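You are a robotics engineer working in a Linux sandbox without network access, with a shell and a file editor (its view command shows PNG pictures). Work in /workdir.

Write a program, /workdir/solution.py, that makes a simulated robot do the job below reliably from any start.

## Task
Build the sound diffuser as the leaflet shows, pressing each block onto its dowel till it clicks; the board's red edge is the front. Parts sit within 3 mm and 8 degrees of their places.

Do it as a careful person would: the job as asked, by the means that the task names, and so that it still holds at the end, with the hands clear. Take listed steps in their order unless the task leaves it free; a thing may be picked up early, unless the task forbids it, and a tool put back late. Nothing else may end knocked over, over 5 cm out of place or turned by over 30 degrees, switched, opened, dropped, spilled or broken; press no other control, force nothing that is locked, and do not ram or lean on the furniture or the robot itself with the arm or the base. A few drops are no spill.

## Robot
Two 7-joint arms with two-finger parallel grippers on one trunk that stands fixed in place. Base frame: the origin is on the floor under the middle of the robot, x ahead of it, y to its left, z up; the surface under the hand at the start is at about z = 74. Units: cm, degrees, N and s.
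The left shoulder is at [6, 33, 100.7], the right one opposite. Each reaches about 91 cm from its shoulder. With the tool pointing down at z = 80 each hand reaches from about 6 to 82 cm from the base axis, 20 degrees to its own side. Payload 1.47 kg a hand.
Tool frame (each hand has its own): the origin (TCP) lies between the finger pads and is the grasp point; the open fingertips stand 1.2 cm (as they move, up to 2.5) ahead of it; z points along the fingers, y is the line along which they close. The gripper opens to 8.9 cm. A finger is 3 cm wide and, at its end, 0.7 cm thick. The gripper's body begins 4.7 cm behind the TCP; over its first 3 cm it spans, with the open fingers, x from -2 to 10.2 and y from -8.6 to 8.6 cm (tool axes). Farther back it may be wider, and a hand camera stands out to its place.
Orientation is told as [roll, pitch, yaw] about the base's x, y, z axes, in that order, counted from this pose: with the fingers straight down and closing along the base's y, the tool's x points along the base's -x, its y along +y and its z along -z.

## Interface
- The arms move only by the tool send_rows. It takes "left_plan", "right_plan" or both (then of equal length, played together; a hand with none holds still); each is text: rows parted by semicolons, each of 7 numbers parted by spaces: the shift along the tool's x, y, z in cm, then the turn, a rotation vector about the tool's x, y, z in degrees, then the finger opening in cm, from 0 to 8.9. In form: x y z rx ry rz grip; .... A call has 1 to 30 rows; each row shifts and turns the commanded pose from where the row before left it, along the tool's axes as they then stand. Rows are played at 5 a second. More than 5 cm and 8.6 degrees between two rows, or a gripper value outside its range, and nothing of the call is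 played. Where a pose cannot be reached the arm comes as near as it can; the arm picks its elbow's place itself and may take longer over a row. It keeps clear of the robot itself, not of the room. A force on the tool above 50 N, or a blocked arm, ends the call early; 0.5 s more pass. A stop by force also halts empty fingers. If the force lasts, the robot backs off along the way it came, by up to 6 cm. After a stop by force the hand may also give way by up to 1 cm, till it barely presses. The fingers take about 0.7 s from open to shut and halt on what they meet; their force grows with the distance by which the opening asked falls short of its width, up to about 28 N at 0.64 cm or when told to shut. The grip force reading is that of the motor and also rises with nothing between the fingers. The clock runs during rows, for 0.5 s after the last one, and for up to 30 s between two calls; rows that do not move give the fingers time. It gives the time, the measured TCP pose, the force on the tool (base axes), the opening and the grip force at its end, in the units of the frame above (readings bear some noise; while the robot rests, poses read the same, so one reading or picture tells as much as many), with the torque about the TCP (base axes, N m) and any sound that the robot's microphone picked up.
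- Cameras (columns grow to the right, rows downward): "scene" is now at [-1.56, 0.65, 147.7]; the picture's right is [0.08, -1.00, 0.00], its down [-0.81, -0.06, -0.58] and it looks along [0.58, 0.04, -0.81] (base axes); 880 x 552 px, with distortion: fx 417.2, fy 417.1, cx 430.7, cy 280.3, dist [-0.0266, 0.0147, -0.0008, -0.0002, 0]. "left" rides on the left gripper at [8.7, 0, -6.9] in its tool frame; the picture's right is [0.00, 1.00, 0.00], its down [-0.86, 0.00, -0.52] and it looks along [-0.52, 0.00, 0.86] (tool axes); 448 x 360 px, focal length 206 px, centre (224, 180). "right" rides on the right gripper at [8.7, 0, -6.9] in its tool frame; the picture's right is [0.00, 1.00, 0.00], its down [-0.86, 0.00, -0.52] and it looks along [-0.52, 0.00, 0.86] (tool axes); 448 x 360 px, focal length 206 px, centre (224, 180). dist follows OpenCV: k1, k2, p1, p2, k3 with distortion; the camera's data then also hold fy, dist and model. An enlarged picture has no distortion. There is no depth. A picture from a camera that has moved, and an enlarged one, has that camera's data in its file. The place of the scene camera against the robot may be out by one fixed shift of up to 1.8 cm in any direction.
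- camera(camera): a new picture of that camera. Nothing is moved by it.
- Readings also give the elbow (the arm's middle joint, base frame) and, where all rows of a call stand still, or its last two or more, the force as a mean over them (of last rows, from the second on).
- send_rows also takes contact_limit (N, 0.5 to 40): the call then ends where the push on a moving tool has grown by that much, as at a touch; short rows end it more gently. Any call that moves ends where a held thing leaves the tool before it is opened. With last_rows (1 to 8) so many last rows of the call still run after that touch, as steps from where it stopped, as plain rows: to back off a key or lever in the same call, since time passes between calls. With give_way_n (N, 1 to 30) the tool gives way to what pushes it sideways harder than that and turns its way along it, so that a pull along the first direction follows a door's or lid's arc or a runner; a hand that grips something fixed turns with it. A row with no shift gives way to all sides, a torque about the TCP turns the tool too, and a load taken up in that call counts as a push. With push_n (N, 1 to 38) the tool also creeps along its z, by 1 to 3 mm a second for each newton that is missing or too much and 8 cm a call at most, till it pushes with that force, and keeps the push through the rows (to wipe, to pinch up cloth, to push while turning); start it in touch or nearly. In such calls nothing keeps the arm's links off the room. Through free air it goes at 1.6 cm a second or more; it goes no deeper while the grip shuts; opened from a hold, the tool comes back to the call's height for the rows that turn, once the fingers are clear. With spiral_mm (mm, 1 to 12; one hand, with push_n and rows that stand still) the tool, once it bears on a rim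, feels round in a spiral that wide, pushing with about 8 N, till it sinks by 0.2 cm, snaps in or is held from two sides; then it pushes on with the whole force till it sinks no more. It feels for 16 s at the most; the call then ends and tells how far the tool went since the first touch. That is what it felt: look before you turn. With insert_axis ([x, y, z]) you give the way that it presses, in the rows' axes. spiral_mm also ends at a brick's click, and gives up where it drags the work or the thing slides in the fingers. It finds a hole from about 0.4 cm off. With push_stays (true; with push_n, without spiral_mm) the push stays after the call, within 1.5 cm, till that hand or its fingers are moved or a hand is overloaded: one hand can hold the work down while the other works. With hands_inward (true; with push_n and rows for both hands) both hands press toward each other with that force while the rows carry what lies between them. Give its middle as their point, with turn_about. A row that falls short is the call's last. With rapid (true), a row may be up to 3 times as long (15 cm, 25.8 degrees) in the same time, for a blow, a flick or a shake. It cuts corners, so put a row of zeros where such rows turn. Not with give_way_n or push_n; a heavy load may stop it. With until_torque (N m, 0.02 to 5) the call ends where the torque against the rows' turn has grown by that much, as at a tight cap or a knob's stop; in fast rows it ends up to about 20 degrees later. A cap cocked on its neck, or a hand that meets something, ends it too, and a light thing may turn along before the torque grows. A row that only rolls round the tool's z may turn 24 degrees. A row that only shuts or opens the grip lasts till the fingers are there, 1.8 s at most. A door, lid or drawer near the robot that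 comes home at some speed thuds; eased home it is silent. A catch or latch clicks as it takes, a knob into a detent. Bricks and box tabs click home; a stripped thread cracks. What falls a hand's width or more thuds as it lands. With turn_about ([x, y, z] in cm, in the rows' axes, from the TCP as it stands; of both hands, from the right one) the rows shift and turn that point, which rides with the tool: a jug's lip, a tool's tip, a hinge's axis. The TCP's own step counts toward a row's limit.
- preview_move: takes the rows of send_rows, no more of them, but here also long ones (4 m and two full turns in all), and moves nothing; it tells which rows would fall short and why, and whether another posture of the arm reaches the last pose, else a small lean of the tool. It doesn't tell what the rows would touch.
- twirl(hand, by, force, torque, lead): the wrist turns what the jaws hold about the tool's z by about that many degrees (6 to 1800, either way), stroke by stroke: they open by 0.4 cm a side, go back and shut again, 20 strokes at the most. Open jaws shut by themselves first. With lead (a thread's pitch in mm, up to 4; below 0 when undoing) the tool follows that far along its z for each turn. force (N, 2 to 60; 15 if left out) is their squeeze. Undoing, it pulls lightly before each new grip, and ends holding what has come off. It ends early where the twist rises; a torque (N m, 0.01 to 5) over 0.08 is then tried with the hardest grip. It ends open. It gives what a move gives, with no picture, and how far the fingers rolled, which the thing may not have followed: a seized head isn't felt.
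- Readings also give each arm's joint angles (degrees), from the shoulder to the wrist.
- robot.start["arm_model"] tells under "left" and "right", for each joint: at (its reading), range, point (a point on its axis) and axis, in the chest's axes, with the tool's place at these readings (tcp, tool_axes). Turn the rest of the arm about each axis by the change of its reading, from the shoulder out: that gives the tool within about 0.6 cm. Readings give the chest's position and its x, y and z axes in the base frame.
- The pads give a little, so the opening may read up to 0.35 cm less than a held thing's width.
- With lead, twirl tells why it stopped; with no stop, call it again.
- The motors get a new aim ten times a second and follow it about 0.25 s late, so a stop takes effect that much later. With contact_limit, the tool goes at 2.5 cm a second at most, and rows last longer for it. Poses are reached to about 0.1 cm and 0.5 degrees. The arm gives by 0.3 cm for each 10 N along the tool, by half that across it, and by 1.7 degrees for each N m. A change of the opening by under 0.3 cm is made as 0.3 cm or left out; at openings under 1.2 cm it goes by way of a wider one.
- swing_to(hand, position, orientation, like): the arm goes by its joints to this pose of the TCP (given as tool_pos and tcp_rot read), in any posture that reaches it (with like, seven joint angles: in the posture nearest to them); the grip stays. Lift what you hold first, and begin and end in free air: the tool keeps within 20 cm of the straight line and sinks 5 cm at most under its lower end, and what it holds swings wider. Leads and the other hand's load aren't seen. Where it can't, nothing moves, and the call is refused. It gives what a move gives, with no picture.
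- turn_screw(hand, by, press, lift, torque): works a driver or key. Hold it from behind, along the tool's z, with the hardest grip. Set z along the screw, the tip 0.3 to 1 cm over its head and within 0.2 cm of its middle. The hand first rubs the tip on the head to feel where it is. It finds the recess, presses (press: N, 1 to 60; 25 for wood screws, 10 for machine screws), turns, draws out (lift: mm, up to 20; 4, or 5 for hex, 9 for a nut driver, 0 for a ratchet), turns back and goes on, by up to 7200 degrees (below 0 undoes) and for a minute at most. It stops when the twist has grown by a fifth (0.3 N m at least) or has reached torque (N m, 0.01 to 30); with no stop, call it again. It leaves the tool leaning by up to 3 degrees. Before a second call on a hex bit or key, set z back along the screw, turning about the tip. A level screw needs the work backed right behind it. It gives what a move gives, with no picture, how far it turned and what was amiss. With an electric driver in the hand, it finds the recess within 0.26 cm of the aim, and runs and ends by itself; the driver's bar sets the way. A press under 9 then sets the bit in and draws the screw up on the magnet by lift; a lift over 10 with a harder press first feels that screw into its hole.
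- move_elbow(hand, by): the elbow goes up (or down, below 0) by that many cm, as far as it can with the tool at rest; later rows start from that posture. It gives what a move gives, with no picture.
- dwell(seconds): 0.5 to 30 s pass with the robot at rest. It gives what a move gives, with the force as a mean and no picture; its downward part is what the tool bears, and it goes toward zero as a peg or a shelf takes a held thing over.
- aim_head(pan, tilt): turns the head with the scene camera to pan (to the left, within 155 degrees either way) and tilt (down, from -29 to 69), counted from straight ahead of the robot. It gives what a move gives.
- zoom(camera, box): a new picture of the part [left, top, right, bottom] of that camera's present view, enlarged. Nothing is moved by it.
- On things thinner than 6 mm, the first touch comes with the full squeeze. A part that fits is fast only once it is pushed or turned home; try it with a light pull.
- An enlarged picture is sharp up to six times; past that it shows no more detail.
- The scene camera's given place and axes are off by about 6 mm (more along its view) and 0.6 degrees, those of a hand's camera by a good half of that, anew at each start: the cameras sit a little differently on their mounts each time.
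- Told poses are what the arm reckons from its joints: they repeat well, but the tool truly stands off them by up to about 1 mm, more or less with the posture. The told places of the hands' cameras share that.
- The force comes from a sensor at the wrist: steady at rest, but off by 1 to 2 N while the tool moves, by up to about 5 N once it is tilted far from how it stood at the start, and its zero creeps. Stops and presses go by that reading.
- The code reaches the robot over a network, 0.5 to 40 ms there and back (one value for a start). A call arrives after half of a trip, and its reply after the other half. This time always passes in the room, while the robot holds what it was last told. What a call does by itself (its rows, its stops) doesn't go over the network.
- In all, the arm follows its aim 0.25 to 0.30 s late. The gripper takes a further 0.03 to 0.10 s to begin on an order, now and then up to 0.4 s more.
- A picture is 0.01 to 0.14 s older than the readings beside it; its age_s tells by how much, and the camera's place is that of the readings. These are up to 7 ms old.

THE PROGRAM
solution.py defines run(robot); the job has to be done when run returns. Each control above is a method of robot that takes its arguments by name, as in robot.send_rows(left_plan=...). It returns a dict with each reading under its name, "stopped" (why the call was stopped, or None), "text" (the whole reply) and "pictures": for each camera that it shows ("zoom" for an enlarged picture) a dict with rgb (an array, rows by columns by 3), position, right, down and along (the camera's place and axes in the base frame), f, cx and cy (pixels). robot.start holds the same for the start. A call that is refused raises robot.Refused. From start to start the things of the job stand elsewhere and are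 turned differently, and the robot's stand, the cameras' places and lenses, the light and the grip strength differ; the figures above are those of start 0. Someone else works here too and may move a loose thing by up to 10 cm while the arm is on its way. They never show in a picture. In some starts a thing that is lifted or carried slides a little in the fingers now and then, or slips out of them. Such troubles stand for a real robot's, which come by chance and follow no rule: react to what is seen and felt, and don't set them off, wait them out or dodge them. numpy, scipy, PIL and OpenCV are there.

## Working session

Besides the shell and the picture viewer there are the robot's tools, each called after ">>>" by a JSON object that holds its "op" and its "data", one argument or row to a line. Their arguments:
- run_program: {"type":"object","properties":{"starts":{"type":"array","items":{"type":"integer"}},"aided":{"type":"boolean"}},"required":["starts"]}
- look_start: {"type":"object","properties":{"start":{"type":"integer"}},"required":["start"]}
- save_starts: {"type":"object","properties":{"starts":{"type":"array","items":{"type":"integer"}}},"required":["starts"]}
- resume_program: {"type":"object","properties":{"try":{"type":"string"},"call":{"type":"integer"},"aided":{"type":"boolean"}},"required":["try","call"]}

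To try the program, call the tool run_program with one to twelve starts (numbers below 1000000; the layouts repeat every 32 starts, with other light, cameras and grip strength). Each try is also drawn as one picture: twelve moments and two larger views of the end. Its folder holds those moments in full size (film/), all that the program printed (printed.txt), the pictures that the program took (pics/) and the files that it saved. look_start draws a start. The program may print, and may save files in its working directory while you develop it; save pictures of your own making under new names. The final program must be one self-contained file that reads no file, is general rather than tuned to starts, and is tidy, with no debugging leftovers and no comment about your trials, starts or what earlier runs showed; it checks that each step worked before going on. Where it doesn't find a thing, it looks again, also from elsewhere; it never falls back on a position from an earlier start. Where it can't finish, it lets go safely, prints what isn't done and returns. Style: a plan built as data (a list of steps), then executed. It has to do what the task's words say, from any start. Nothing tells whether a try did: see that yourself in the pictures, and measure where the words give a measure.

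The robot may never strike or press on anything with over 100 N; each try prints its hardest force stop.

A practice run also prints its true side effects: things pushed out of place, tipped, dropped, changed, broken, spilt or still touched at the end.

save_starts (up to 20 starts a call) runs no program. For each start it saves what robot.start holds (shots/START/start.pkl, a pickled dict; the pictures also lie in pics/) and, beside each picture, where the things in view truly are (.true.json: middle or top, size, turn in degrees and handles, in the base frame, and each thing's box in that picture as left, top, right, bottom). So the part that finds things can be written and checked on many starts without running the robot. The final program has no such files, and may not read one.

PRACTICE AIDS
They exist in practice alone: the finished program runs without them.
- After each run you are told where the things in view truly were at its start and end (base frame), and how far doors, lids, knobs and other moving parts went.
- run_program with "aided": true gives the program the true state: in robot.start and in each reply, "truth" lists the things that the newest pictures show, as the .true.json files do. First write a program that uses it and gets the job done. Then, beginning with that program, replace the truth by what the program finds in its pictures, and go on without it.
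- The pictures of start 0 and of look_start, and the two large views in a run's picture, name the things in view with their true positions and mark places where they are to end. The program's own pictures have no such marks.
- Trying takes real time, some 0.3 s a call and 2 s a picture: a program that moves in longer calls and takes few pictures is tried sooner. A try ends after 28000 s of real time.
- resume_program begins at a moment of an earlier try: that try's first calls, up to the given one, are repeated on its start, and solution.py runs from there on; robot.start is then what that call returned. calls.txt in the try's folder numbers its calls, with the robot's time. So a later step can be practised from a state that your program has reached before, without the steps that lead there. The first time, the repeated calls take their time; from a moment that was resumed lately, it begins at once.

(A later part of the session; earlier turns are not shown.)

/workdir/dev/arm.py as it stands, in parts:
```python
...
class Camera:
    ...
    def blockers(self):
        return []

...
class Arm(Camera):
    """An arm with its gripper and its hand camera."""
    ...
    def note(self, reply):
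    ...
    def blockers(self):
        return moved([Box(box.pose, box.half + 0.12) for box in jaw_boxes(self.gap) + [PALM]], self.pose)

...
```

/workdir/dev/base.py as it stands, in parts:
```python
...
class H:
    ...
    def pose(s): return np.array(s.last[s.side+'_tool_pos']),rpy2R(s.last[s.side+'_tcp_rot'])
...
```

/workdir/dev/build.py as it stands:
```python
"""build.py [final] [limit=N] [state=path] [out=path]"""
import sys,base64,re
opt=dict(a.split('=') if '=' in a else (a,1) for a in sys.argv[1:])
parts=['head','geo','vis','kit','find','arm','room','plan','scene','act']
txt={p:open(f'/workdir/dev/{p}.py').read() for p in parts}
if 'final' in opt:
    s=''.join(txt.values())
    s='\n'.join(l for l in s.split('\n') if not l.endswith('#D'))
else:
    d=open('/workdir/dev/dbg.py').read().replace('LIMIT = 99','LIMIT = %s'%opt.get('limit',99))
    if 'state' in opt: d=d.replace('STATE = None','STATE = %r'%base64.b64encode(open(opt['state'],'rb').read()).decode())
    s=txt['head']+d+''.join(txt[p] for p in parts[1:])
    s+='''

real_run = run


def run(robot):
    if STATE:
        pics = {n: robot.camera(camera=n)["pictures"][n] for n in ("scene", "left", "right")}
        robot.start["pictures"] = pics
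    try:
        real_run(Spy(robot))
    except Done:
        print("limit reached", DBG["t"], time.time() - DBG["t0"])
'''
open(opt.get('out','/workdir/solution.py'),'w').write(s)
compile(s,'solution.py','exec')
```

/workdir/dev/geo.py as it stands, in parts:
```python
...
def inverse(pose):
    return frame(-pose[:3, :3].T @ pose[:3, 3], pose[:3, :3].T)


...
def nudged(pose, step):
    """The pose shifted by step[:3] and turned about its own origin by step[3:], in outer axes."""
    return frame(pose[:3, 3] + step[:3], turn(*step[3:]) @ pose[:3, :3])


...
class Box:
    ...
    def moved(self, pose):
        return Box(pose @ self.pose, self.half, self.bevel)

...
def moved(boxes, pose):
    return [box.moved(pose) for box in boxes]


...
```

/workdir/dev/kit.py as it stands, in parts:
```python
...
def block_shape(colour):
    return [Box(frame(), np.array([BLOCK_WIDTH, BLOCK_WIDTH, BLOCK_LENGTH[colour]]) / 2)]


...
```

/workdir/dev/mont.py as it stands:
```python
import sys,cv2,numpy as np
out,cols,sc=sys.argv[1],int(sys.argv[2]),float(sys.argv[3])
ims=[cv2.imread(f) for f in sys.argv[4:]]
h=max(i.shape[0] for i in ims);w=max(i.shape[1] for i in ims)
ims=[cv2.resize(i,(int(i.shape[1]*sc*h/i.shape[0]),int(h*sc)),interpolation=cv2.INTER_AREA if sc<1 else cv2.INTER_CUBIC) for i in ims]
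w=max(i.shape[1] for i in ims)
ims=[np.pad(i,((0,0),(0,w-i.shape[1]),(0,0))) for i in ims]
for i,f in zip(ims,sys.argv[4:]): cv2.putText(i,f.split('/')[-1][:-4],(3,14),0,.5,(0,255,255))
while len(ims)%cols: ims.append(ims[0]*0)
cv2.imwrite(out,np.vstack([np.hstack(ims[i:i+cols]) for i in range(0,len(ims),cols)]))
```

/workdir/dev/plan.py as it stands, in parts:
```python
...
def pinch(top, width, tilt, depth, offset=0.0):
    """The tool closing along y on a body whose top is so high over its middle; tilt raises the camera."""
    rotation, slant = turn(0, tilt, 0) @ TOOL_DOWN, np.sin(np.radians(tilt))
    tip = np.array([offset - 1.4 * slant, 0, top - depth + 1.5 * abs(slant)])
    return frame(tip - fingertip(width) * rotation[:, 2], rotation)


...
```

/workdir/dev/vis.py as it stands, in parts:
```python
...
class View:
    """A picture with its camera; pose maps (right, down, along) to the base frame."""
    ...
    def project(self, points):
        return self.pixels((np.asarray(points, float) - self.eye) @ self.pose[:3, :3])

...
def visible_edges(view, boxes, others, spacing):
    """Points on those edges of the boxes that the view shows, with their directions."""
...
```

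>>> {"op": "run_program", "data": {
  "starts": [0]
}}

```text
start 0: the program ran to its end; ended at 187 s after 189 calls; force stops 0; side effects: none; picture: runs/012_start0/film.png
truly, at the start (base frame, cm): diffuser board middle [64.3, 8.2, 75.5], turned 2.0 degrees; cream diffuser block middle [39.1, 7.4, 75.2], turned 126.0 degrees; cream diffuser block middle [69.0, 61.1, 75.2], turned 162.0 degrees; cream diffuser block middle [73.2, 23.8, 75.2], turned -162.0 degrees; cream diffuser block middle [46.3, 15.8, 75.2], turned 94.0 degrees; cream diffuser block middle [57.0, 50.7, 75.2], turned 5.0 degrees; orange diffuser block middle [37.7, -0.2, 76.0], turned 106.0 degrees; orange diffuser block middle [60.0, -9.0, 76.0], turned 151.0 degrees; orange diffuser block middle [53.3, -39.2, 76.0], turned 5.0 degrees; orange diffuser block middle [77.2, -32.4, 76.0], turned 105.0 degrees; teal diffuser block middle [72.5, 33.8, 76.0], turned -89.0 degrees; teal diffuser block middle [60.8, 24.5, 76.0], turned -6.0 degrees; teal diffuser block middle [37.8, 30.4, 76.0], turned 10.0 degrees; teal diffuser block middle [68.0, 45.9, 76.0], turned 176.0 degrees; teal diffuser block middle [48.1, 28.0, 76.0], turned 97.0 degrees; blue diffuser block middle [59.1, -30.7, 76.0], turned -147.0 degrees
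truly, at the end (base frame, cm): diffuser board middle [64.2, 8.3, 75.5], turned 2.0 degrees; cream diffuser block middle [39.1, 7.4, 75.2], turned 126.0 degrees; cream diffuser block middle [64.5, 2.0, 77.1], turned -88.0 degrees; cream diffuser block middle [72.6, 6.5, 77.1], turned 93.0 degrees; cream diffuser block middle [68.3, 10.5, 77.1], turned 2.0 degrees; orange diffuser block middle [37.7, -0.2, 76.0], turned 106.0 degrees; orange diffuser block middle [60.0, -9.0, 76.0], turned 151.0 degrees; orange diffuser block middle [53.3, -39.2, 76.0], turned 5.0 degrees; orange diffuser block middle [77.2, -32.4, 76.0], turned 105.0 degrees; teal diffuser block middle [72.5, 33.8, 76.0], turned -89.0 degrees; teal diffuser block middle [60.8, 24.5, 76.0], turned -6.0 degrees; teal diffuser block middle [37.8, 30.4, 76.0], turned 10.0 degrees; teal diffuser block middle [48.1, 28.0, 76.0], turned 97.0 degrees; blue diffuser block middle [59.1, -30.7, 76.0], turned -147.0 degrees; blue diffuser block middle [70.3, -45.0, 76.0], turned 125.0 degrees; blue diffuser block middle [49.0, -17.3, 76.0], turned 42.0 degrees
limit reached 187.3 184.68590188026428
```

```bash
cd /workdir; cut -c1-170 runs/012_start0/log.txt | grep -v "hole " | head -100; grep "hole " runs/012_start0/log.txt | awk '{print $4,$6,$8}' | tr '\n' ';'
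```

```text
   0.0 #0 == find the board and read the leaflet
   7.8 #4 board [64.89  7.6  74.  ] share 0.86 headfix [ 0.12 -0.23  0.86] 0.55
   7.8 #6 pattern tcbot ob.cb botbc ctcot [92.37  4.99 87.08] [42.12 30.09  0.4 ]
   7.8 #9   track board share 0.93 moved [0.02 0.08]
   7.8 #9   survey {'c': 5, 'o': 4, 't': 5, 'b': 5} missing []
   7.8 #9 == calibrate the left hand's camera
  28.8 #25 calib left [-0.23  0.34  0.62 -0.04  0.24  0.03] board [64.35  8.23 73.98] yaw 1.99 share 0.83
  32.8 #28 board [64.35  8.23 74.  ] share 0.87 headfix [-0.72  0.12  0.57] 0.62
  32.8 #30 pattern tcbot ob.cb botbc ctcot [91.79  5.53 87.08] [42.11 30.08  0.4 ]
  32.8 #33   track board share 0.93 moved [0.02 0.1 ]
  32.8 #33   survey {'c': 5, 'o': 4, 't': 5, 'b': 5} missing []
  32.8 #33 == calibrate the right hand's camera
  54.8 #50 calib right [0.23 0.07 0.06 0.34 0.14 0.13] board [64.22  8.21 74.08] yaw 2.11 share 0.85
  59.7 #54 board [64.22  8.21 74.  ] share 0.87 headfix [-0.54  0.25  0.51] 0.58
  59.7 #56 pattern tcbot ob.cb botbc ctcot [91.66  5.55 87.09] [42.11 30.09  0.4 ]
  59.7 #59   track board share 0.95 moved [0.05 0.1 ]
  59.7 #59   survey {'c': 5, 'o': 4, 't': 5, 'b': 5} missing []
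  59.7 #59 == press a cream block on in column 5, row 2 from the front
  59.7 #59 checkpoint 0
  59.7 #62   track board share 0.95 moved [0.05 0.08]
  59.7 #62   survey {'c': 5, 'o': 4, 't': 5, 'b': 5} missing []
  59.7 #81 MOVE left cream insert from [46.3  15.73 75.25] to [72.49  6.46 77.05] tilt 12/12 cost 2.6 open 5.7 cert 1.0
  69.2 #84   sight block share 1.00 n 32 moved [ 0.06  0.12 -0.01] 0.2
  80.4 #93   sight hold share 0.77 n 34 moved [-0.09 -0.03  0.1 ] [-0.   -0.18 -0.01]
  80.4 #93   sight board share 0.63 n 157 moved [ 0.14 -0.03 -0.06] 0.17
  83.7 #98   sight hold share 0.82 n 40 moved [ 0.02 -0.03  0.05] [-0.01  0.34 -0.01]
  83.7 #98   sight board share 0.62 n 152 moved [ 0.04 -0.03 -0.02] 0.29
  88.7 #101    lowered to [ 0.07 -0.    0.04] entry 1.2 F [0.  0.1 1. ] T [ 0.01 -0.02  0.02] stopped in row 13 (left hand): the force on the to
  89.9 #102    push 6 at [-0.03  0.   -0.01] z 79.56 F [0.4 0.2 6.9] clicks 0
  91.1 #103    push 10 at [-0.02 -0.01 -0.01] z 79.55 F [-0.8  1.1 10.9] clicks 0
  97.6 #109    tips at [-0.07 -0.06  0.15]
  99.2 #110    push 12 at [-0.02  0.04 -0.03] z 81.13 F [ 0.8 -0.5 12.3] clicks 0
 100.4 #111    push 16 at [-0.01  0.06  0.  ] z 81.13 F [ 0.1 -0.4 16.4] clicks 0
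 101.5 #112    !! ['heard: snap'] None
 101.5 #112    push 20 at [ 0.    0.06 -0.11] z 81.02 F [ 1.  -0.6 18.8] clicks 1
 103.7 #114 == press a cream block on in column 4, row 3 from the front
 103.7 #114 checkpoint 1
 107.0 #119   track board share 0.94 moved [0.09 0.43]
 107.0 #119   survey {'c': 4, 'o': 4, 't': 5, 'b': 5} missing []
 107.0 #119 MOVE left cream insert from [56.98 50.42 75.25] to [68.41 10.39 76.97] tilt 0/0 cost 2.2 open 5.7 cert 1.0
 112.2 #122   sight block share 1.00 n 32 moved [0.09 0.27 0.01] 0.3
 124.8 #132   sight hold share 0.91 n 48 moved [-0.04 -0.07  0.08] [-0.02 -0.85 -0.03]
 124.8 #132   sight board share 0.74 n 217 moved [-0.02  0.09  0.04] 0.42
 128.7 #137   sight hold share 0.92 n 49 moved [-0.02 -0.02  0.03] [-0.01 -0.03  0.01]
 128.7 #137   sight board share 0.69 n 149 moved [-0.01  0.06 -0.01] 0.15
 134.8 #140    lowered to [0.06 0.02 0.07] entry 2.5 F [0.2 0.5 1.2] T [-0.04 -0.01  0.01] stopped in row 19 (left hand): the force on the to
 135.9 #141    push 6 at [ 0.    0.   -0.04] z 79.29 F [0.9 1.  5.9] clicks 0
 137.1 #142    !! ['heard: snap'] None
 137.1 #142    push 10 at [ 0.    0.03 -0.1 ] z 79.19 F [1.  0.3 8.2] clicks 1
 140.1 #145 == press a cream block on in column 3, row 1 from the front
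 140.1 #145 checkpoint 2
 144.0 #150   track board share 0.92 moved [0.19 0.14]
 144.0 #150   survey {'c': 3, 'o': 4, 't': 5, 'b': 5} missing []
 144.0 #150 MOVE left cream insert from [73.08 23.59 75.25] to [64.58  2.15 77.01] tilt 0/-0 cost 2.2 open 5.7 cert 1.0
 149.2 #153   sight block share 1.00 n 32 moved [ 0.28  0.13 -0.  ] 0.1
 161.6 #163   sight hold share 0.75 n 33 moved [-0.06 -0.03 -0.15] [-0.   -1.48 -0.02]
 161.6 #163   sight board share 0.77 n 259 moved [-0.14 -0.05 -0.07] 0.23
 164.9 #168   sight hold share 0.98 n 43 moved [-0.01 -0.01  0.16] [-0.    2.11 -0.01]
 164.9 #168   sight board share 0.77 n 224 moved [-0.01  0.03 -0.04] 0.10
 167.7 #173   sight hold share 0.95 n 42 moved [-0.01  0.    0.04] [-0.    0.28  0.  ]
 167.7 #173   sight board share 0.73 n 214 moved [-0.02 -0.    0.  ] 0.01
 172.5 #176    lowered to [ 0.04 -0.02  0.21] entry 1.2 F [ 0.1 -0.3  1.3] T [ 0.03 -0.02  0.  ] stopped in row 13 (left hand): the force on the to
 173.7 #177    push 6 at [-0.07 -0.01 -0.03] z 79.27 F [ 1.2 -0.7  5.8] clicks 0
 174.7 #178    push 10 at [-0.05 -0.01 -0.01] z 79.26 F [ 0.7 -0.4 10.6] clicks 0
 181.6 #184    tips at [-0.01  0.    0.04]
 183.0 #185    push 12 at [-0.04  0.01 -0.04] z 80.86 F [ 0.5 -0.2 11.9] clicks 0
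 184.2 #186    push 16 at [-0.06  0.01  0.01] z 80.87 F [ 0.1 -0.1 16.3] clicks 0
 185.1 #187    !! ['heard: snap'] None
 185.1 #187    push 20 at [-0.04 -0.03 -0.08] z 80.78 F [-0.1 -0.6 18.8] clicks 1
 187.3 #189 == press a cream block on in column 2, row 4 from the front
 187.3 #189 checkpoint 3
blue 1 0.6;blue -1 4.2;blue -1 0.9;blue 1 0.6;blue 1 0.7;teal -1 6.6;orange 1 0.5;teal -1 5.5;teal -1 0.8;orange 1 0.6;teal -1 0.6;orange -1 7.8;cream 1 0.8;cream 1 0.5;cream 1 0.5;cream 1 0.6;cream 1 0.5;cream 1 0.6;cream 1 0.3;cream 1 0.4;
```

```bash
cd /workdir && python dev/build.py
```

```text
(no output)
```

>>> {"op": "run_program", "data": {
  "starts": [0,8,26,31]
}}

```text
start 0: the program ran to its end; ended at 1351 s after 1079 calls; force stops 0; side effects: none; picture: runs/013_start0/film.png
truly, at the start (base frame, cm): diffuser board middle [64.3, 8.2, 75.5], turned 2.0 degrees; cream diffuser block middle [39.1, 7.4, 75.2], turned 126.0 degrees; cream diffuser block middle [69.0, 61.1, 75.2], turned 162.0 degrees; cream diffuser block middle [73.2, 23.8, 75.2], turned -162.0 degrees; cream diffuser block middle [46.3, 15.8, 75.2], turned 94.0 degrees; cream diffuser block middle [57.0, 50.7, 75.2], turned 5.0 degrees; orange diffuser block middle [37.7, -0.2, 76.0], turned 106.0 degrees; orange diffuser block middle [60.0, -9.0, 76.0], turned 151.0 degrees; orange diffuser block middle [53.3, -39.2, 76.0], turned 5.0 degrees; orange diffuser block middle [77.2, -32.4, 76.0], turned 105.0 degrees; teal diffuser block middle [72.5, 33.8, 76.0], turned -89.0 degrees; teal diffuser block middle [60.8, 24.5, 76.0], turned -6.0 degrees; teal diffuser block middle [37.8, 30.4, 76.0], turned 10.0 degrees; teal diffuser block middle [68.0,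 45.9, 76.0], turned 176.0 degrees; teal diffuser block middle [48.1, 28.0, 76.0], turned 97.0 degrees; blue diffuser block middle [59.1, -30.7, 76.0], turned -147.0 degrees
truly, at the end (base frame, cm): diffuser board middle [63.3, 7.8, 75.5], turned 3.0 degrees; cream diffuser block middle [55.3, 1.1, 77.1], turned -177.0 degrees; cream diffuser block middle [58.9, 13.8, 77.1], turned -88.0 degrees; cream diffuser block middle [63.6, 1.5, 77.1], turned -177.0 degrees; cream diffuser block middle [71.7, 6.1, 77.1], turned 93.0 degrees; cream diffuser block middle [67.4, 10.0, 77.1], turned 3.0 degrees; orange diffuser block middle [67.8, 1.7, 78.3], turned 93.0 degrees; orange diffuser block middle [59.3, 5.5, 78.3], turned -177.0 degrees; orange diffuser block middle [67.2, 14.2, 78.3], turned -177.0 degrees; orange diffuser block middle [54.9, 9.4, 78.3], turned -178.0 degrees; teal diffuser block middle [54.7, 13.6, 79.6], turned -178.0 degrees; teal diffuser block middle [63.4, 5.7, 79.6], turned -178.0 degrees; teal diffuser block middle [71.9, 1.9, 79.6], turned 3.0 degrees; teal diffuser block middle [59.5, 1.3, 79.6], turned -87.0 degrees; teal diffuser block middle [71.3, 14.4, 79.6], turned -178.0 degrees; blue diffuser block middle [63.0, 14.0, 80.8], turned -177.0 degrees
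Trouble with 'press a orange block on in column 4, row 1 from the front': the right arm cannot swing there (it found no way there; nothing moved).
Trouble with 'press a orange block on in column 4, row 1 from the front': the right arm cannot swing there (it found no way there; nothing moved).
Trouble with 'press a orange block on in column 4, row 1 from the front': the right arm cannot swing there (it found no way there; nothing moved).
Trouble with 'press a orange block on in column 2, row 2 from the front': the right arm cannot swing there (it found no way there; nothing moved).
Trouble with 'press a teal block on in column 5, row 4 from the front': the left arm cannot swing there (it found no way there; nothing moved).
Trouble with 'press a teal block on in column 5, row 4 from the front': the left arm cannot swing there (it found no way there; nothing moved).
Trouble with 'press a teal block on in column 5, row 4 from the front': the left arm cannot swing there (it found no way there; nothing moved).
Trouble with 'press a teal block on in column 5, row 4 from the front': the left arm cannot swing there (it found no way there; nothing moved).
Trouble with 'press a teal block on in column 5, row 4 from the front': the left arm cannot swing there (it found no way there; nothing moved).
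Trouble with 'press a blue block on in column 5, row 3 from the front': the left arm cannot swing there (it found no way there; nothing moved).
Trouble with 'press a blue block on in column 5, row 3 from the front': the left arm cannot swing there (it found no way there; nothing moved).
Trouble with 'press a blue block on in column 5, row 3 from the front': the left arm cannot swing there (it found no way there; nothing moved).
Trouble with 'press a blue block on in column 5, row 3 from the front': the left arm cannot swing there (it found no way there; nothing moved).
Trouble with 'press a blue block on in column 3, row 4 from the front': the right arm cannot swing there (it found no way there; nothing moved).
Trouble with 'press a blue block on in column 3, row 4 from the front': the right arm cannot swing there (it found no way there; nothing moved).
placed 19 sim 1351 real 1122

start 8: the program ran to its end; ended at 1446 s after 1179 calls; force stops 0; side effects: none; picture: runs/013_start8/film.png
truly, at the start (base frame, cm): diffuser board middle [45.2, -2.4, 75.5], turned -76.0 degrees; cream diffuser block middle [71.2, 22.1, 75.2], turned -111.0 degrees; cream diffuser block middle [65.8, 29.5, 75.2], turned -79.0 degrees; cream diffuser block middle [40.6, 32.7, 75.2], turned -161.0 degrees; cream diffuser block middle [58.7, 27.9, 75.2], turned 29.0 degrees; cream diffuser block middle [59.5, 19.0, 75.2], turned 116.0 degrees; orange diffuser block middle [71.0, -15.2, 76.0], turned 147.0 degrees; orange diffuser block middle [62.9, -10.9, 76.0], turned -84.0 degrees; orange diffuser block middle [63.3, -33.5, 76.0], turned -19.0 degrees; orange diffuser block middle [43.7, -27.3, 76.0], turned 76.0 degrees; teal diffuser block middle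 [63.9, 3.7, 76.0], turned -155.0 degrees; teal diffuser block middle [66.8, 59.7, 76.0], turned -76.0 degrees; teal diffuser block middle [69.2, 14.0, 76.0], turned 31.0 degrees; teal diffuser block middle [63.3, 37.7, 76.0], turned -96.0 degrees; teal diffuser block middle [49.8, 49.1, 76.0], turned 73.0 degrees; blue diffuser block middle [43.6, 18.3, 76.0], turned -71.0 degrees
truly, at the end (base frame, cm): diffuser board middle [43.7, -2.3, 75.5], turned -75.0 degrees; cream diffuser block middle [37.6, -3.9, 77.1], turned -165.0 degrees; cream diffuser block middle [43.8, -10.9, 77.1], turned -165.0 degrees; cream diffuser block middle [35.5, 4.1, 77.1], turned -75.0 degrees; cream diffuser block middle [48.6, 3.3, 77.1], turned -75.0 degrees; cream diffuser block middle [46.7, -5.8, 77.1], turned 105.0 degrees; orange diffuser block middle [38.7, -8.0, 78.3], turned -75.0 degrees; orange diffuser block middle [43.5, 6.2, 78.3], turned 15.0 degrees; orange diffuser block middle [40.6, 1.2, 78.3], turned -75.0 degrees; orange diffuser block middle [50.8, -4.7, 78.3], turned -75.0 degrees; teal diffuser block middle [36.6, 0.1, 79.6], turned 15.0 degrees; teal diffuser block middle [41.6, -2.9, 79.6], turned 15.0 degrees; teal diffuser block middle [39.8, -12.0, 79.6], turned -75.0 degrees; teal diffuser block middle [47.5, 7.3, 79.6], turned -75.0 degrees; teal diffuser block middle [51.8, -8.8, 79.6], turned -75.0 degrees; blue diffuser block middle [42.7, -6.9, 80.8], turned -76.0 degrees
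rouble with 'press a teal block on in column 1, row 4 from the front': the left arm cannot swing there (it found no way there; nothing moved).
Trouble with 'press a teal block on in column 1, row 4 from the front': the left arm cannot swing there (it found no way there; nothing moved).
Trouble with 'press a teal block on in column 1, row 4 from the front': the left arm cannot swing there (it found no way there; nothing moved).
Trouble with 'press a teal block on in column 1, row 4 from the front': the left arm cannot swing there (it found no way there; nothing moved).
Trouble with 'press a teal block on in column 1, row 4 from the front': the left arm cannot swing there (it found no way there; nothing moved).
Trouble with 'press a teal block on in column 1, row 4 from the front': the left arm cannot swing there (it found no way there; nothing moved).
Trouble with 'press a teal block on in column 3, row 2 from the front': the teal block has shifted in the fingers.
Trouble with 'press a teal block on in column 3, row 2 from the front': the left arm cannot swing there (it found no way there; nothing moved).
Trouble with 'press a teal block on in column 3, row 2 from the front': the left arm cannot swing there (it found no way there; nothing moved).
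Trouble with 'press a teal block on in column 3, row 2 from the front': the left arm cannot swing there (it found no way there; nothing moved).
Trouble with 'press a teal block on in column 5, row 1 from the front': the left arm cannot swing there (it found no way there; nothing moved).
Trouble with 'press a teal block on in column 5, row 1 from the front': the left arm cannot swing there (it found no way there; nothing moved).
Trouble with 'press a teal block on in column 5, row 1 from the front': the left arm cannot swing there (it found no way there; nothing moved).
Trouble with 'press a teal block on in column 2, row 1 from the front': the left arm cannot swing there (it found no way there; nothing moved).
Trouble with 'press a teal block on in column 2, row 1 from the front': the left arm cannot swing there (it found no way there; nothing moved).
Trouble with 'press a teal block on in column 2, row 1 from the front': the left arm cannot swing there (it found no way there; nothing moved).
Trouble with 'press a blue block on in column 4, row 2 from the front': the left arm did not arrive (stopped (left hand): the held thing left the tool; the commanded pose is now the measured one).
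placed 19 sim 1446 real 1228

start 26: the program ran to its end; ended at 106 s after 121 calls; force stops 0; side effects: sky block1 is still touched; picture: runs/013_start26/film.png
truly, at the start (base frame, cm): diffuser board middle [74.6, -0.1, 75.5], turned -89.0 degrees; cream diffuser block middle [64.7, 28.7, 75.2], turned 146.0 degrees; cream diffuser block middle [49.6, 0.6, 75.2], turned 85.0 degrees; cream diffuser block middle [75.5, 28.1, 75.2], turned -156.0 degrees; cream diffuser block middle [70.2, 41.0, 75.2], turned -174.0 degrees; cream diffuser block middle [61.2, -18.8, 75.2], turned -150.0 degrees; orange diffuser block middle [60.7, -29.1, 76.0], turned -55.0 degrees; orange diffuser block middle [52.5, -37.6, 76.0], turned -149.0 degrees; orange diffuser block middle [57.6, -51.9, 76.0], turned 175.0 degrees; orange diffuser block middle [63.4, -40.8, 76.0], turned -127.0 degrees; teal diffuser block middle [71.3, 19.7, 76.0], turned -141.0 degrees; teal diffuser block middle [59.9, -12.5, 76.0], turned 90.0 degrees; teal diffuser block middle [66.6, 50.4, 76.0], turned -153.0 degrees; teal diffuser block middle [51.8, 25.3, 76.0], turned 131.0 degrees; teal diffuser block middle [56.9, 42.2, 76.0], turned -77.0 degrees; blue diffuser block middle [70.9, -32.3, 76.0], turned 93.0 degrees
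truly, at the end (base frame, cm): diffuser board middle [74.6, -0.1, 75.5], turned -89.0 degrees; cream diffuser block middle [64.7, 28.7, 75.2], turned 146.0 degrees; cream diffuser block middle [52.2, 9.0, 77.2], turned -120.0 degrees; cream diffuser block middle [70.2, 41.0, 75.2], turned -174.0 degrees; cream diffuser block middle [61.2, -18.8, 75.2], turned -150.0 degrees; orange diffuser block middle [60.7, -29.1, 76.0], turned -55.0 degrees; orange diffuser block middle [52.5, -37.6, 76.0], turned -149.0 degrees; orange diffuser block middle [57.6, -51.9, 76.0], turned 175.0 degrees; orange diffuser block middle [63.4, -40.8, 76.0], turned -127.0 degrees; teal diffuser block middle [71.3, 19.7, 76.0], turned -141.0 degrees; teal diffuser block middle [59.9, -12.5, 76.0], turned 90.0 degrees; teal diffuser block middle [66.6, 50.4, 76.0], turned -153.0 degrees; teal diffuser block middle [51.8, 25.3, 76.0], turned 131.0 degrees; teal diffuser block middle [56.9, 42.2, 76.0], turned -77.0 degrees; blue diffuser block middle [70.9, -32.3, 76.0], turned 93.0 degrees; blue diffuser block middle [82.5, -42.1, 76.0], turned 47.0 degrees
Trouble with 'press a cream block on in column 2, row 4 from the front': the board or the block in the fingers has shifted too far.
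Trouble with 'press a cream block on in column 2, row 4 from the front': something is in the way on the table.
Trouble with 'press a cream block on in column 2, row 4 from the front': something is in the way on the table.
Trouble with 'press a cream block on in column 2, row 4 from the front': something is in the way on the table.
Trouble with 'press a cream block on in column 2, row 4 from the front': something is in the way on the table.
Trouble with 'press a cream block on in column 2, row 4 from the front': the cream block has shifted in the fingers.
Trouble with 'press a cream block on in column 2, row 4 from the front': the left arm cannot swing there (it found no way there; nothing moved).
Not done: press a cream block on in column 2, row 4 from the front.
Not done: press a cream block on in column 4, row 3 from the front.
Not done: press a cream block on in column 5, row 2 from the front.
Not done: press a cream block on in column 3, row 1 from the front.
Not done: press a cream block on in column 1, row 1 from the front.
Not done: press a orange block on in column 4, row 4 from the front.
Not done: press a orange block on in column 1, row 3 from the front.
Not done: press a orange block on in column 2, row 2 from the front.
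Not done: press a orange block on in column 4, row 1 from the front.
Not done: press a teal block on in column 5, row 4 from the front.
Not done: press a teal block on in column 1, row 4 from the front.
Not done: press a teal block on in column 3, row 2 from the front.
Not done: press a teal block on in column 5, row 1 from the front.
Not done: press a teal block on in column 2, row 1 from the front.
Not done: press a blue block on in column 3, row 4 from the front.
Not done: press a blue block on in column 5, row 3 from the front.
Not done: press a blue block on in column 2, row 3 from the front.
Not done: press a blue block on in column 4, row 2 from the front.
Not done: press a blue block on in column 1, row 2 from the front.
Not done: take the hands clear.
placed 0 sim 105 real 105

start 31: the program ran to its end; ended at 358 s after 325 calls; force stops 0; side effects: sky block6 is still touched; picture: runs/013_start31/film.png
truly, at the start (base frame, cm): diffuser board middle [70.8, -1.7, 75.5], turned -101.0 degrees; cream diffuser block middle [50.3, 43.2, 75.2], turned -136.0 degrees; cream diffuser block middle [50.6, 32.9, 75.2], turned -156.0 degrees; cream diffuser block middle [68.0, 41.2, 75.2], turned -100.0 degrees; cream diffuser block middle [61.7, 16.6, 75.2], turned 77.0 degrees; cream diffuser block middle [48.9, 22.0, 75.2], turned 79.0 degrees; orange diffuser block middle [87.6, -27.7, 76.0], turned 120.0 degrees; orange diffuser block middle [49.7, -13.0, 76.0], turned -104.0 degrees; orange diffuser block middle [75.5, -26.3, 76.0], turned -60.0 degrees; orange diffuser block middle [70.3, -55.4, 76.0], turned 74.0 degrees; teal diffuser block middle [78.2, 28.0, 76.0], turned 14.0 degrees; teal diffuser block middle [54.8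, 2.8, 76.0], turned 97.0 degrees; teal diffuser block middle [69.8, 18.6, 76.0], turned -60.0 degrees; teal diffuser block middle [61.9, 31.1, 76.0], turned -48.0 degrees; teal diffuser block middle [49.2, 12.3, 76.0], turned 33.0 degrees; blue diffuser block middle [57.0, -20.4, 76.0], turned 20.0 degrees
truly, at the end (base frame, cm): diffuser board middle [70.5, -1.8, 75.5], turned -102.0 degrees; cream diffuser block middle [71.7, -6.2, 77.1], turned -102.0 degrees; cream diffuser block middle [66.0, 7.7, 77.1], turned -12.0 degrees; cream diffuser block middle [64.4, -0.5, 77.1], turned 78.0 degrees; cream diffuser block middle [66.8, -9.5, 77.1], turned 79.0 degrees; cream diffuser block middle [77.4, 1.1, 77.1], turned 169.0 degrees; orange diffuser block middle [87.6, -27.7, 76.0], turned 120.0 degrees; orange diffuser block middle [49.8, -13.0, 79.0], turned -136.0 degrees; orange diffuser block middle [70.3, -55.4, 76.0], turned 74.0 degrees; teal diffuser block middle [54.8, 2.8, 76.0], turned 97.0 degrees; teal diffuser block middle [69.8, 18.6, 76.0], turned -60.0 degrees; teal diffuser block middle [61.9, 31.1, 76.0], turned -48.0 degrees; teal diffuser block middle [49.2, 12.3, 76.0], turned 33.0 degrees; blue diffuser block middle [57.0, -20.4, 76.0], turned 20.0 degrees; blue diffuser block middle [51.6, -3.9, 76.0], turned -37.0 degrees; blue diffuser block middle [41.9, -39.6, 76.0], turned -96.0 degrees
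Trouble with 'press a cream block on in column 5, row 2 from the front': the right arm cannot swing there (it found no way there; nothing moved).
Trouble with 'press a orange block on in column 4, row 4 from the front': the left arm cannot swing there (it found no way there; nothing moved).
Trouble with 'press a orange block on in column 4, row 4 from the front': the left arm cannot swing there (it found no way there; nothing moved).
Trouble with 'press a orange block on in column 4, row 4 from the front': the left arm cannot swing there (it found no way there; nothing moved).
Trouble with 'press a orange block on in column 4, row 4 from the front': the left arm cannot swing there (it found no way there; nothing moved).
Trouble with 'press a orange block on in column 4, row 4 from the front': the left arm cannot swing there (it found no way there; nothing moved).
Trouble with 'press a orange block on in column 4, row 4 from the front': the left arm cannot swing there (it found no way there; nothing moved).
Trouble with 'press a orange block on in column 4, row 4 from the front': the left arm cannot swing there (it found no way there; nothing moved).
Not done: press a orange block on in column 4, row 4 from the front.
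Not done: press a orange block on in column 1, row 3 from the front.
Not done: press a orange block on in column 2, row 2 from the front.
Not done: press a orange block on in column 4, row 1 from the front.
Not done: press a teal block on in column 1, row 4 from the front.
Not done: press a teal block on in column 5, row 4 from the front.
Not done: press a teal block on in column 3, row 2 from the front.
Not done: press a teal block on in column 2, row 1 from the front.
Not done: press a teal block on in column 5, row 1 from the front.
Not done: press a blue block on in column 3, row 4 from the front.
Not done: press a blue block on in column 2, row 3 from the front.
Not done: press a blue block on in column 5, row 3 from the front.
Not done: press a blue block on in column 1, row 2 from the front.
Not done: press a blue block on in column 4, row 2 from the front.
Not done: take the hands clear.
placed 5 sim 357 real 294
```

```bash
cd /workdir; grep -v "hole " runs/013_start26/log.txt | cut -c1-190 | sed -n 18,50p; head -c 600 runs/013_start31/calls.txt; grep -i -m12 -B1 "refus\|no way" runs/013_start31/calls.txt | cut -c1-330
```

```text
  61.6 #61 == press a cream block on in column 2, row 4 from the front
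  61.6 #61 checkpoint 0
  61.6 #64   track board share 0.89 moved [0.04 0.04]
  61.6 #64   survey {'c': 5, 'o': 4, 't': 5, 'b': 5} missing []
  61.6 #83 MOVE left cream insert from [49.58  0.63 75.25] to [80.64  4.17 77.05] tilt 35/35 cost 3.4 open 5.7 cert 1.0
  71.5 #86   sight block share 1.00 n 24 moved [-0.13 -0.17 -0.01] 0.1
  84.8 #95   sight hold share 0.77 n 34 moved [ 0.72 -0.01 -0.41] [ 0.   13.53 -0.  ]
  84.8 #95   sight board share 0.58 n 112 moved [-0.15  0.12 -0.02] 0.05
  84.8 #96   sight hold share 0.75 n 33 moved [-0.04  0.01  0.01] [-0.01 -0.73  0.01]
  88.3 #99   sight hold share 0.68 n 30 moved [ 0.02 -0.   -0.  ] [-0.   -0.68  0.  ]
  91.0 #101   set down at [-0.04 -0.03  1.04] F [ 0.9  0.7 -0.5]
  91.0 #102   sight hold share 0.86 n 38 moved [-0.03 -0.    0.04] [-0.   -0.43  0.  ]
  92.3 #104   sight hold share 0.80 n 35 moved [ 0.05  0.   -0.02] [0.   0.51 0.  ]
  94.8 #106   set down at [0.03 0.01 1.01] F [ 0.9  1.8 -0.4]
  94.8 #107   sight hold share 0.93 n 40 moved [-0.09 -0.    0.03] [ 0.   -1.11  0.01]
  96.4 #109   sight hold share 0.75 n 33 moved [ 0.02 -0.    0.06] [ 0.01 -0.09 -0.01]
  98.7 #111   set down at [0.02 0.   0.86] F [ 0.5  0.2 -1. ]
  98.7 #112   sight hold share 0.75 n 33 moved [-0.   -0.   -0.04] [ 0.   -0.24 -0.01]
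 100.5 #114   sight hold share 0.75 n 33 moved [-0.02 -0.01  0.04] [ 0.01 -0.15 -0.01]
 103.8 #116   set down at [ 0.02 -0.01  0.86] F [ 0.8  0.  -0.7]
 103.8 #117   sight hold share 0.75 n 33 moved [-0.01  0.   -0.  ] [ 0.   -0.56 -0.  ]
 105.0 #119   sight hold share 0.77 n 37 moved [ 1.03  0.   -0.83] [-0.   12.59 -0.  ]
 105.0 #120   sight hold share 0.77 n 34 moved [-1.04 -0.01  0.82] [  0.   -12.66  -0.  ]
1 3.5 s swing_to
2 7.1 s swing_to
3 7.1 s camera
4 7.4 s zoom
5 7.5 s camera
6 7.7 s zoom
7 7.8 s camera
8 7.9 s zoom
9 7.9 s zoom
10 11.7 s swing_to
11 14.0 s swing_to
12 15.0 s dwell
13 15.0 s camera
14 15.3 s zoom
15 17.9 s swing_to
16 18.9 s dwell
17 19.0 s zoom
18 21.1 s swing_to
19 22.1 s dwell
20 22.1 s zoom
21 24.7 s swing_to
22 25.7 s dwell
23 25.7 s zoom
24 27.9 s swing_to
25 28.9 s dwell
26 29.0 s zoom
27 31.7 s swing_to
28 33.9 s swing_to
29 34.0 s camera
30 34.2 s zoom
31 34.3 s camera
32 34.4 s zoom
33 34.6 s camera
34 34.6 s zoom
35 34.7 s zoom
36 38.5 s swing_to
37 41.5 s swing
```

```bash
cd /workdir && cat > dev/lib.py <<'E'
import pickle,os,glob,sys,time
for f in ('head','geo','vis','kit','find','arm','room','plan','scene','act'): exec(open(f'/workdir/dev/{f}.py').read())
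import zlib
np.set_printoptions(precision=2,suppress=True,linewidth=170)
def log(*a): print(*a)
def note_reply(*a): pass
def log_scene(s): pass
def cams(run):
    out={}
    with open(f'runs/{run}/cams.pkl','rb') as f:
        while 1:
            try: c=pickle.load(f)
            except EOFError: return out
            out[c[0]]=c
def picfiles(run): return sorted(glob.glob(f'runs/{run}/pics/*.png'))
def state(run,call):
    k=max(int(f.split('ck')[-1][:-4]) for f in glob.glob(f'runs/{run}/ck*.bin') if int(f.split('ck')[-1][:-4])<=call)
    return pickle.loads(zlib.decompress(open(f'runs/{run}/ck{k}.bin','rb').read()))
def draw(im,view,boxes,col,others=()):
    p,_=visible_edges(view,boxes,others,0.15)
    for u in view.project(p): cv2.circle(im,tuple(np.round(u*8).astype(int)),4,col,-1,shift=3)
E
ls runs/013_start26/pics | head -8; ls runs/013_start26/pics | wc -l; python - <<'E'
exec(open('dev/lib.py').read())
C=cams('013_start26');print(list(C)[-14:],len(C));print([f.split('/')[-1] for f in picfiles('013_start26')][-14:])
E
```

```text
000_left.json
000_left.png
000_right.json
000_right.png
000_scene.json
000_scene.png
004_scene.json
004_scene.png
144
[86, 94, 95, 96, 99, 102, 104, 107, 109, 112, 114, 117, 119, 120] 69
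['096_zoom.png', '106_left.png', '107_zoom.png', '108_zoom.png', '112_zoom.png', '115_zoom.png', '117_zoom.png', '121_zoom.png', '123_zoom.png', '126_zoom.png', '129_zoom.png', '132_zoom.png', '134_zoom.png', '135_zoom.png']
```

```bash
cd /workdir && cat >> dev/lib.py <<'E'
def pics(run):
    """call -> (picture dict, reply, camera name, file)"""
    C=cams(run);F=[f for f in picfiles(run) if not f.split('/')[-1].startswith('000')];F.sort(key=lambda f:int(f.split('/')[-1].split('_')[0]))
    class L(dict):
        def __missing__(s,k):
            f=F[list(C).index(k)];c=C[k];return dict(c[3],rgb=cv2.imread(f)[...,::-1].copy()),c[4],c[2],f
    return L()
class FakeRobot:
    def __init__(s,n): s.start=pickle.load(open(f'shots/{n%32}/start.pkl','rb'))
def hand_view(run,call,P=None):
    p,r,name,f=(P or pics(run))[call];st=state(run,call);arm=Arm(FakeRobot(int(run.split('start')[1])),name);arm.note(dict(r,text=''))
    arm.fix,arm.grey=st['cams'][1 if name=='left' else 2]
    return arm,View(p,arm.fix,arm.blockers()),st
E
python - <<'E'
exec(open('dev/lib.py').read())
run='013_start26';P=pics(run);fs=[]
for call in (95,119):
    arm,v,st=hand_view(run,call,P)
    im=np.clip(v.rgb[...,::-1]*1.2,0,255).astype(np.uint8).copy()
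    for d,col in ((1.5,(0,255,0)),):
        hold=pinch(1.25,4,35,d)
        draw(im,v,moved(block_shape('cream'),arm.pose@inverse(hold)),col)
        draw(im,v,moved(block_shape('cream'),arm.pose@nudged(inverse(hold),np.array([.72,0,-.41,0,13.5,0]))),(0,0,255))
    cv2.imwrite(f'v/w{call}.png',im);fs.append(f'v/w{call}.png')
os.system('python dev/mont.py v/a.png 2 1.4 '+' '.join(fs))
E
```

```text
Traceback (most recent call last):
  File "<stdin>", line 4, in <module>
  File "<string>", line 32, in hand_view
  File "<string>", line 168, in note
KeyError: 'left_tcp_rot'
```

View /workdir/v/a.png

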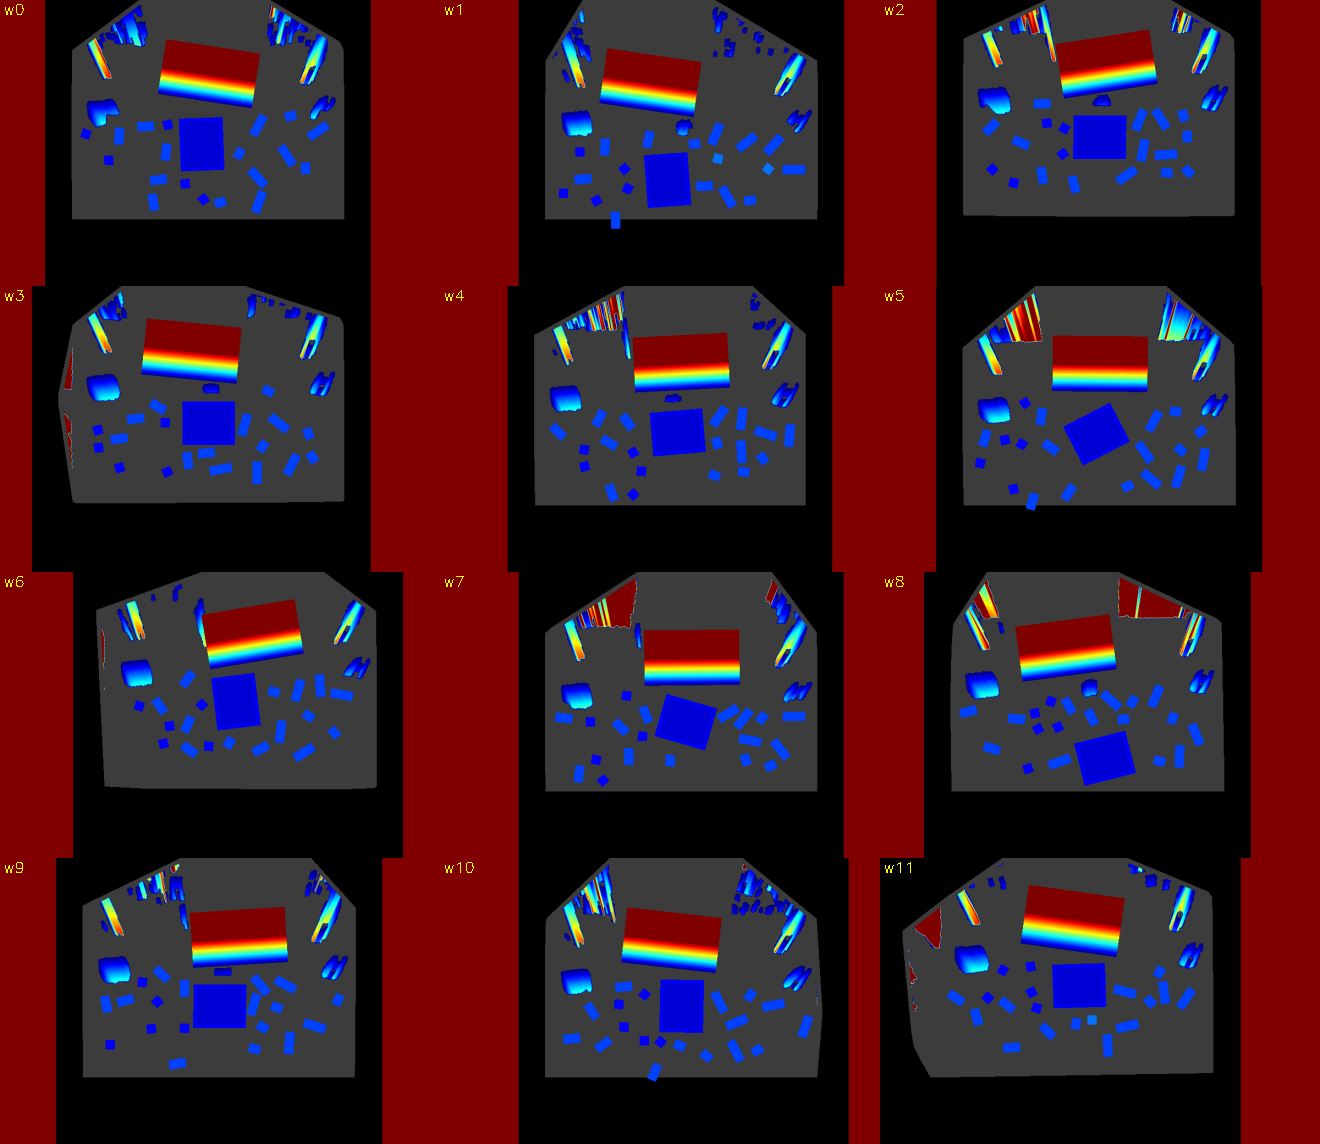

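```bash
cd /workdir && python - <<'E'
s=open('dev/lib.py').read()
s=s.replace("def hand_view(run,call,P=None):","def hand_view(run,call,P=None,gap=4.0):").replace(";arm.note(dict(r,text=''))",";arm.pose=View(p).told@inverse(arm.mount);arm.gap=gap")
open('dev/lib.py','w').write(s)
E
rm v/a.png; python - <<'E'
exec(open('dev/lib.py').read())
run='013_start26';P=pics(run);fs=[]
for call in (95,119):
    arm,v,st=hand_view(run,call,P)
    im=np.clip(v.rgb[...,::-1]*1.2,0,255).astype(np.uint8).copy()
    for d,col in ((1.5,(0,255,0)),):
        hold=pinch(1.25,4,35,d)
        draw(im,v,moved(block_shape('cream'),arm.pose@inverse(hold)),col)
        draw(im,v,moved(block_shape('cream'),arm.pose@nudged(inverse(hold),np.array([.72,0,-.41,0,13.5,0]))),(0,0,255))
    cv2.imwrite(f'v/w{call}.png',im);fs.append(f'v/w{call}.png')
os.system('python dev/mont.py v/a.png 2 1.4 '+' '.join(fs))
E
```

```text
(no output)
```

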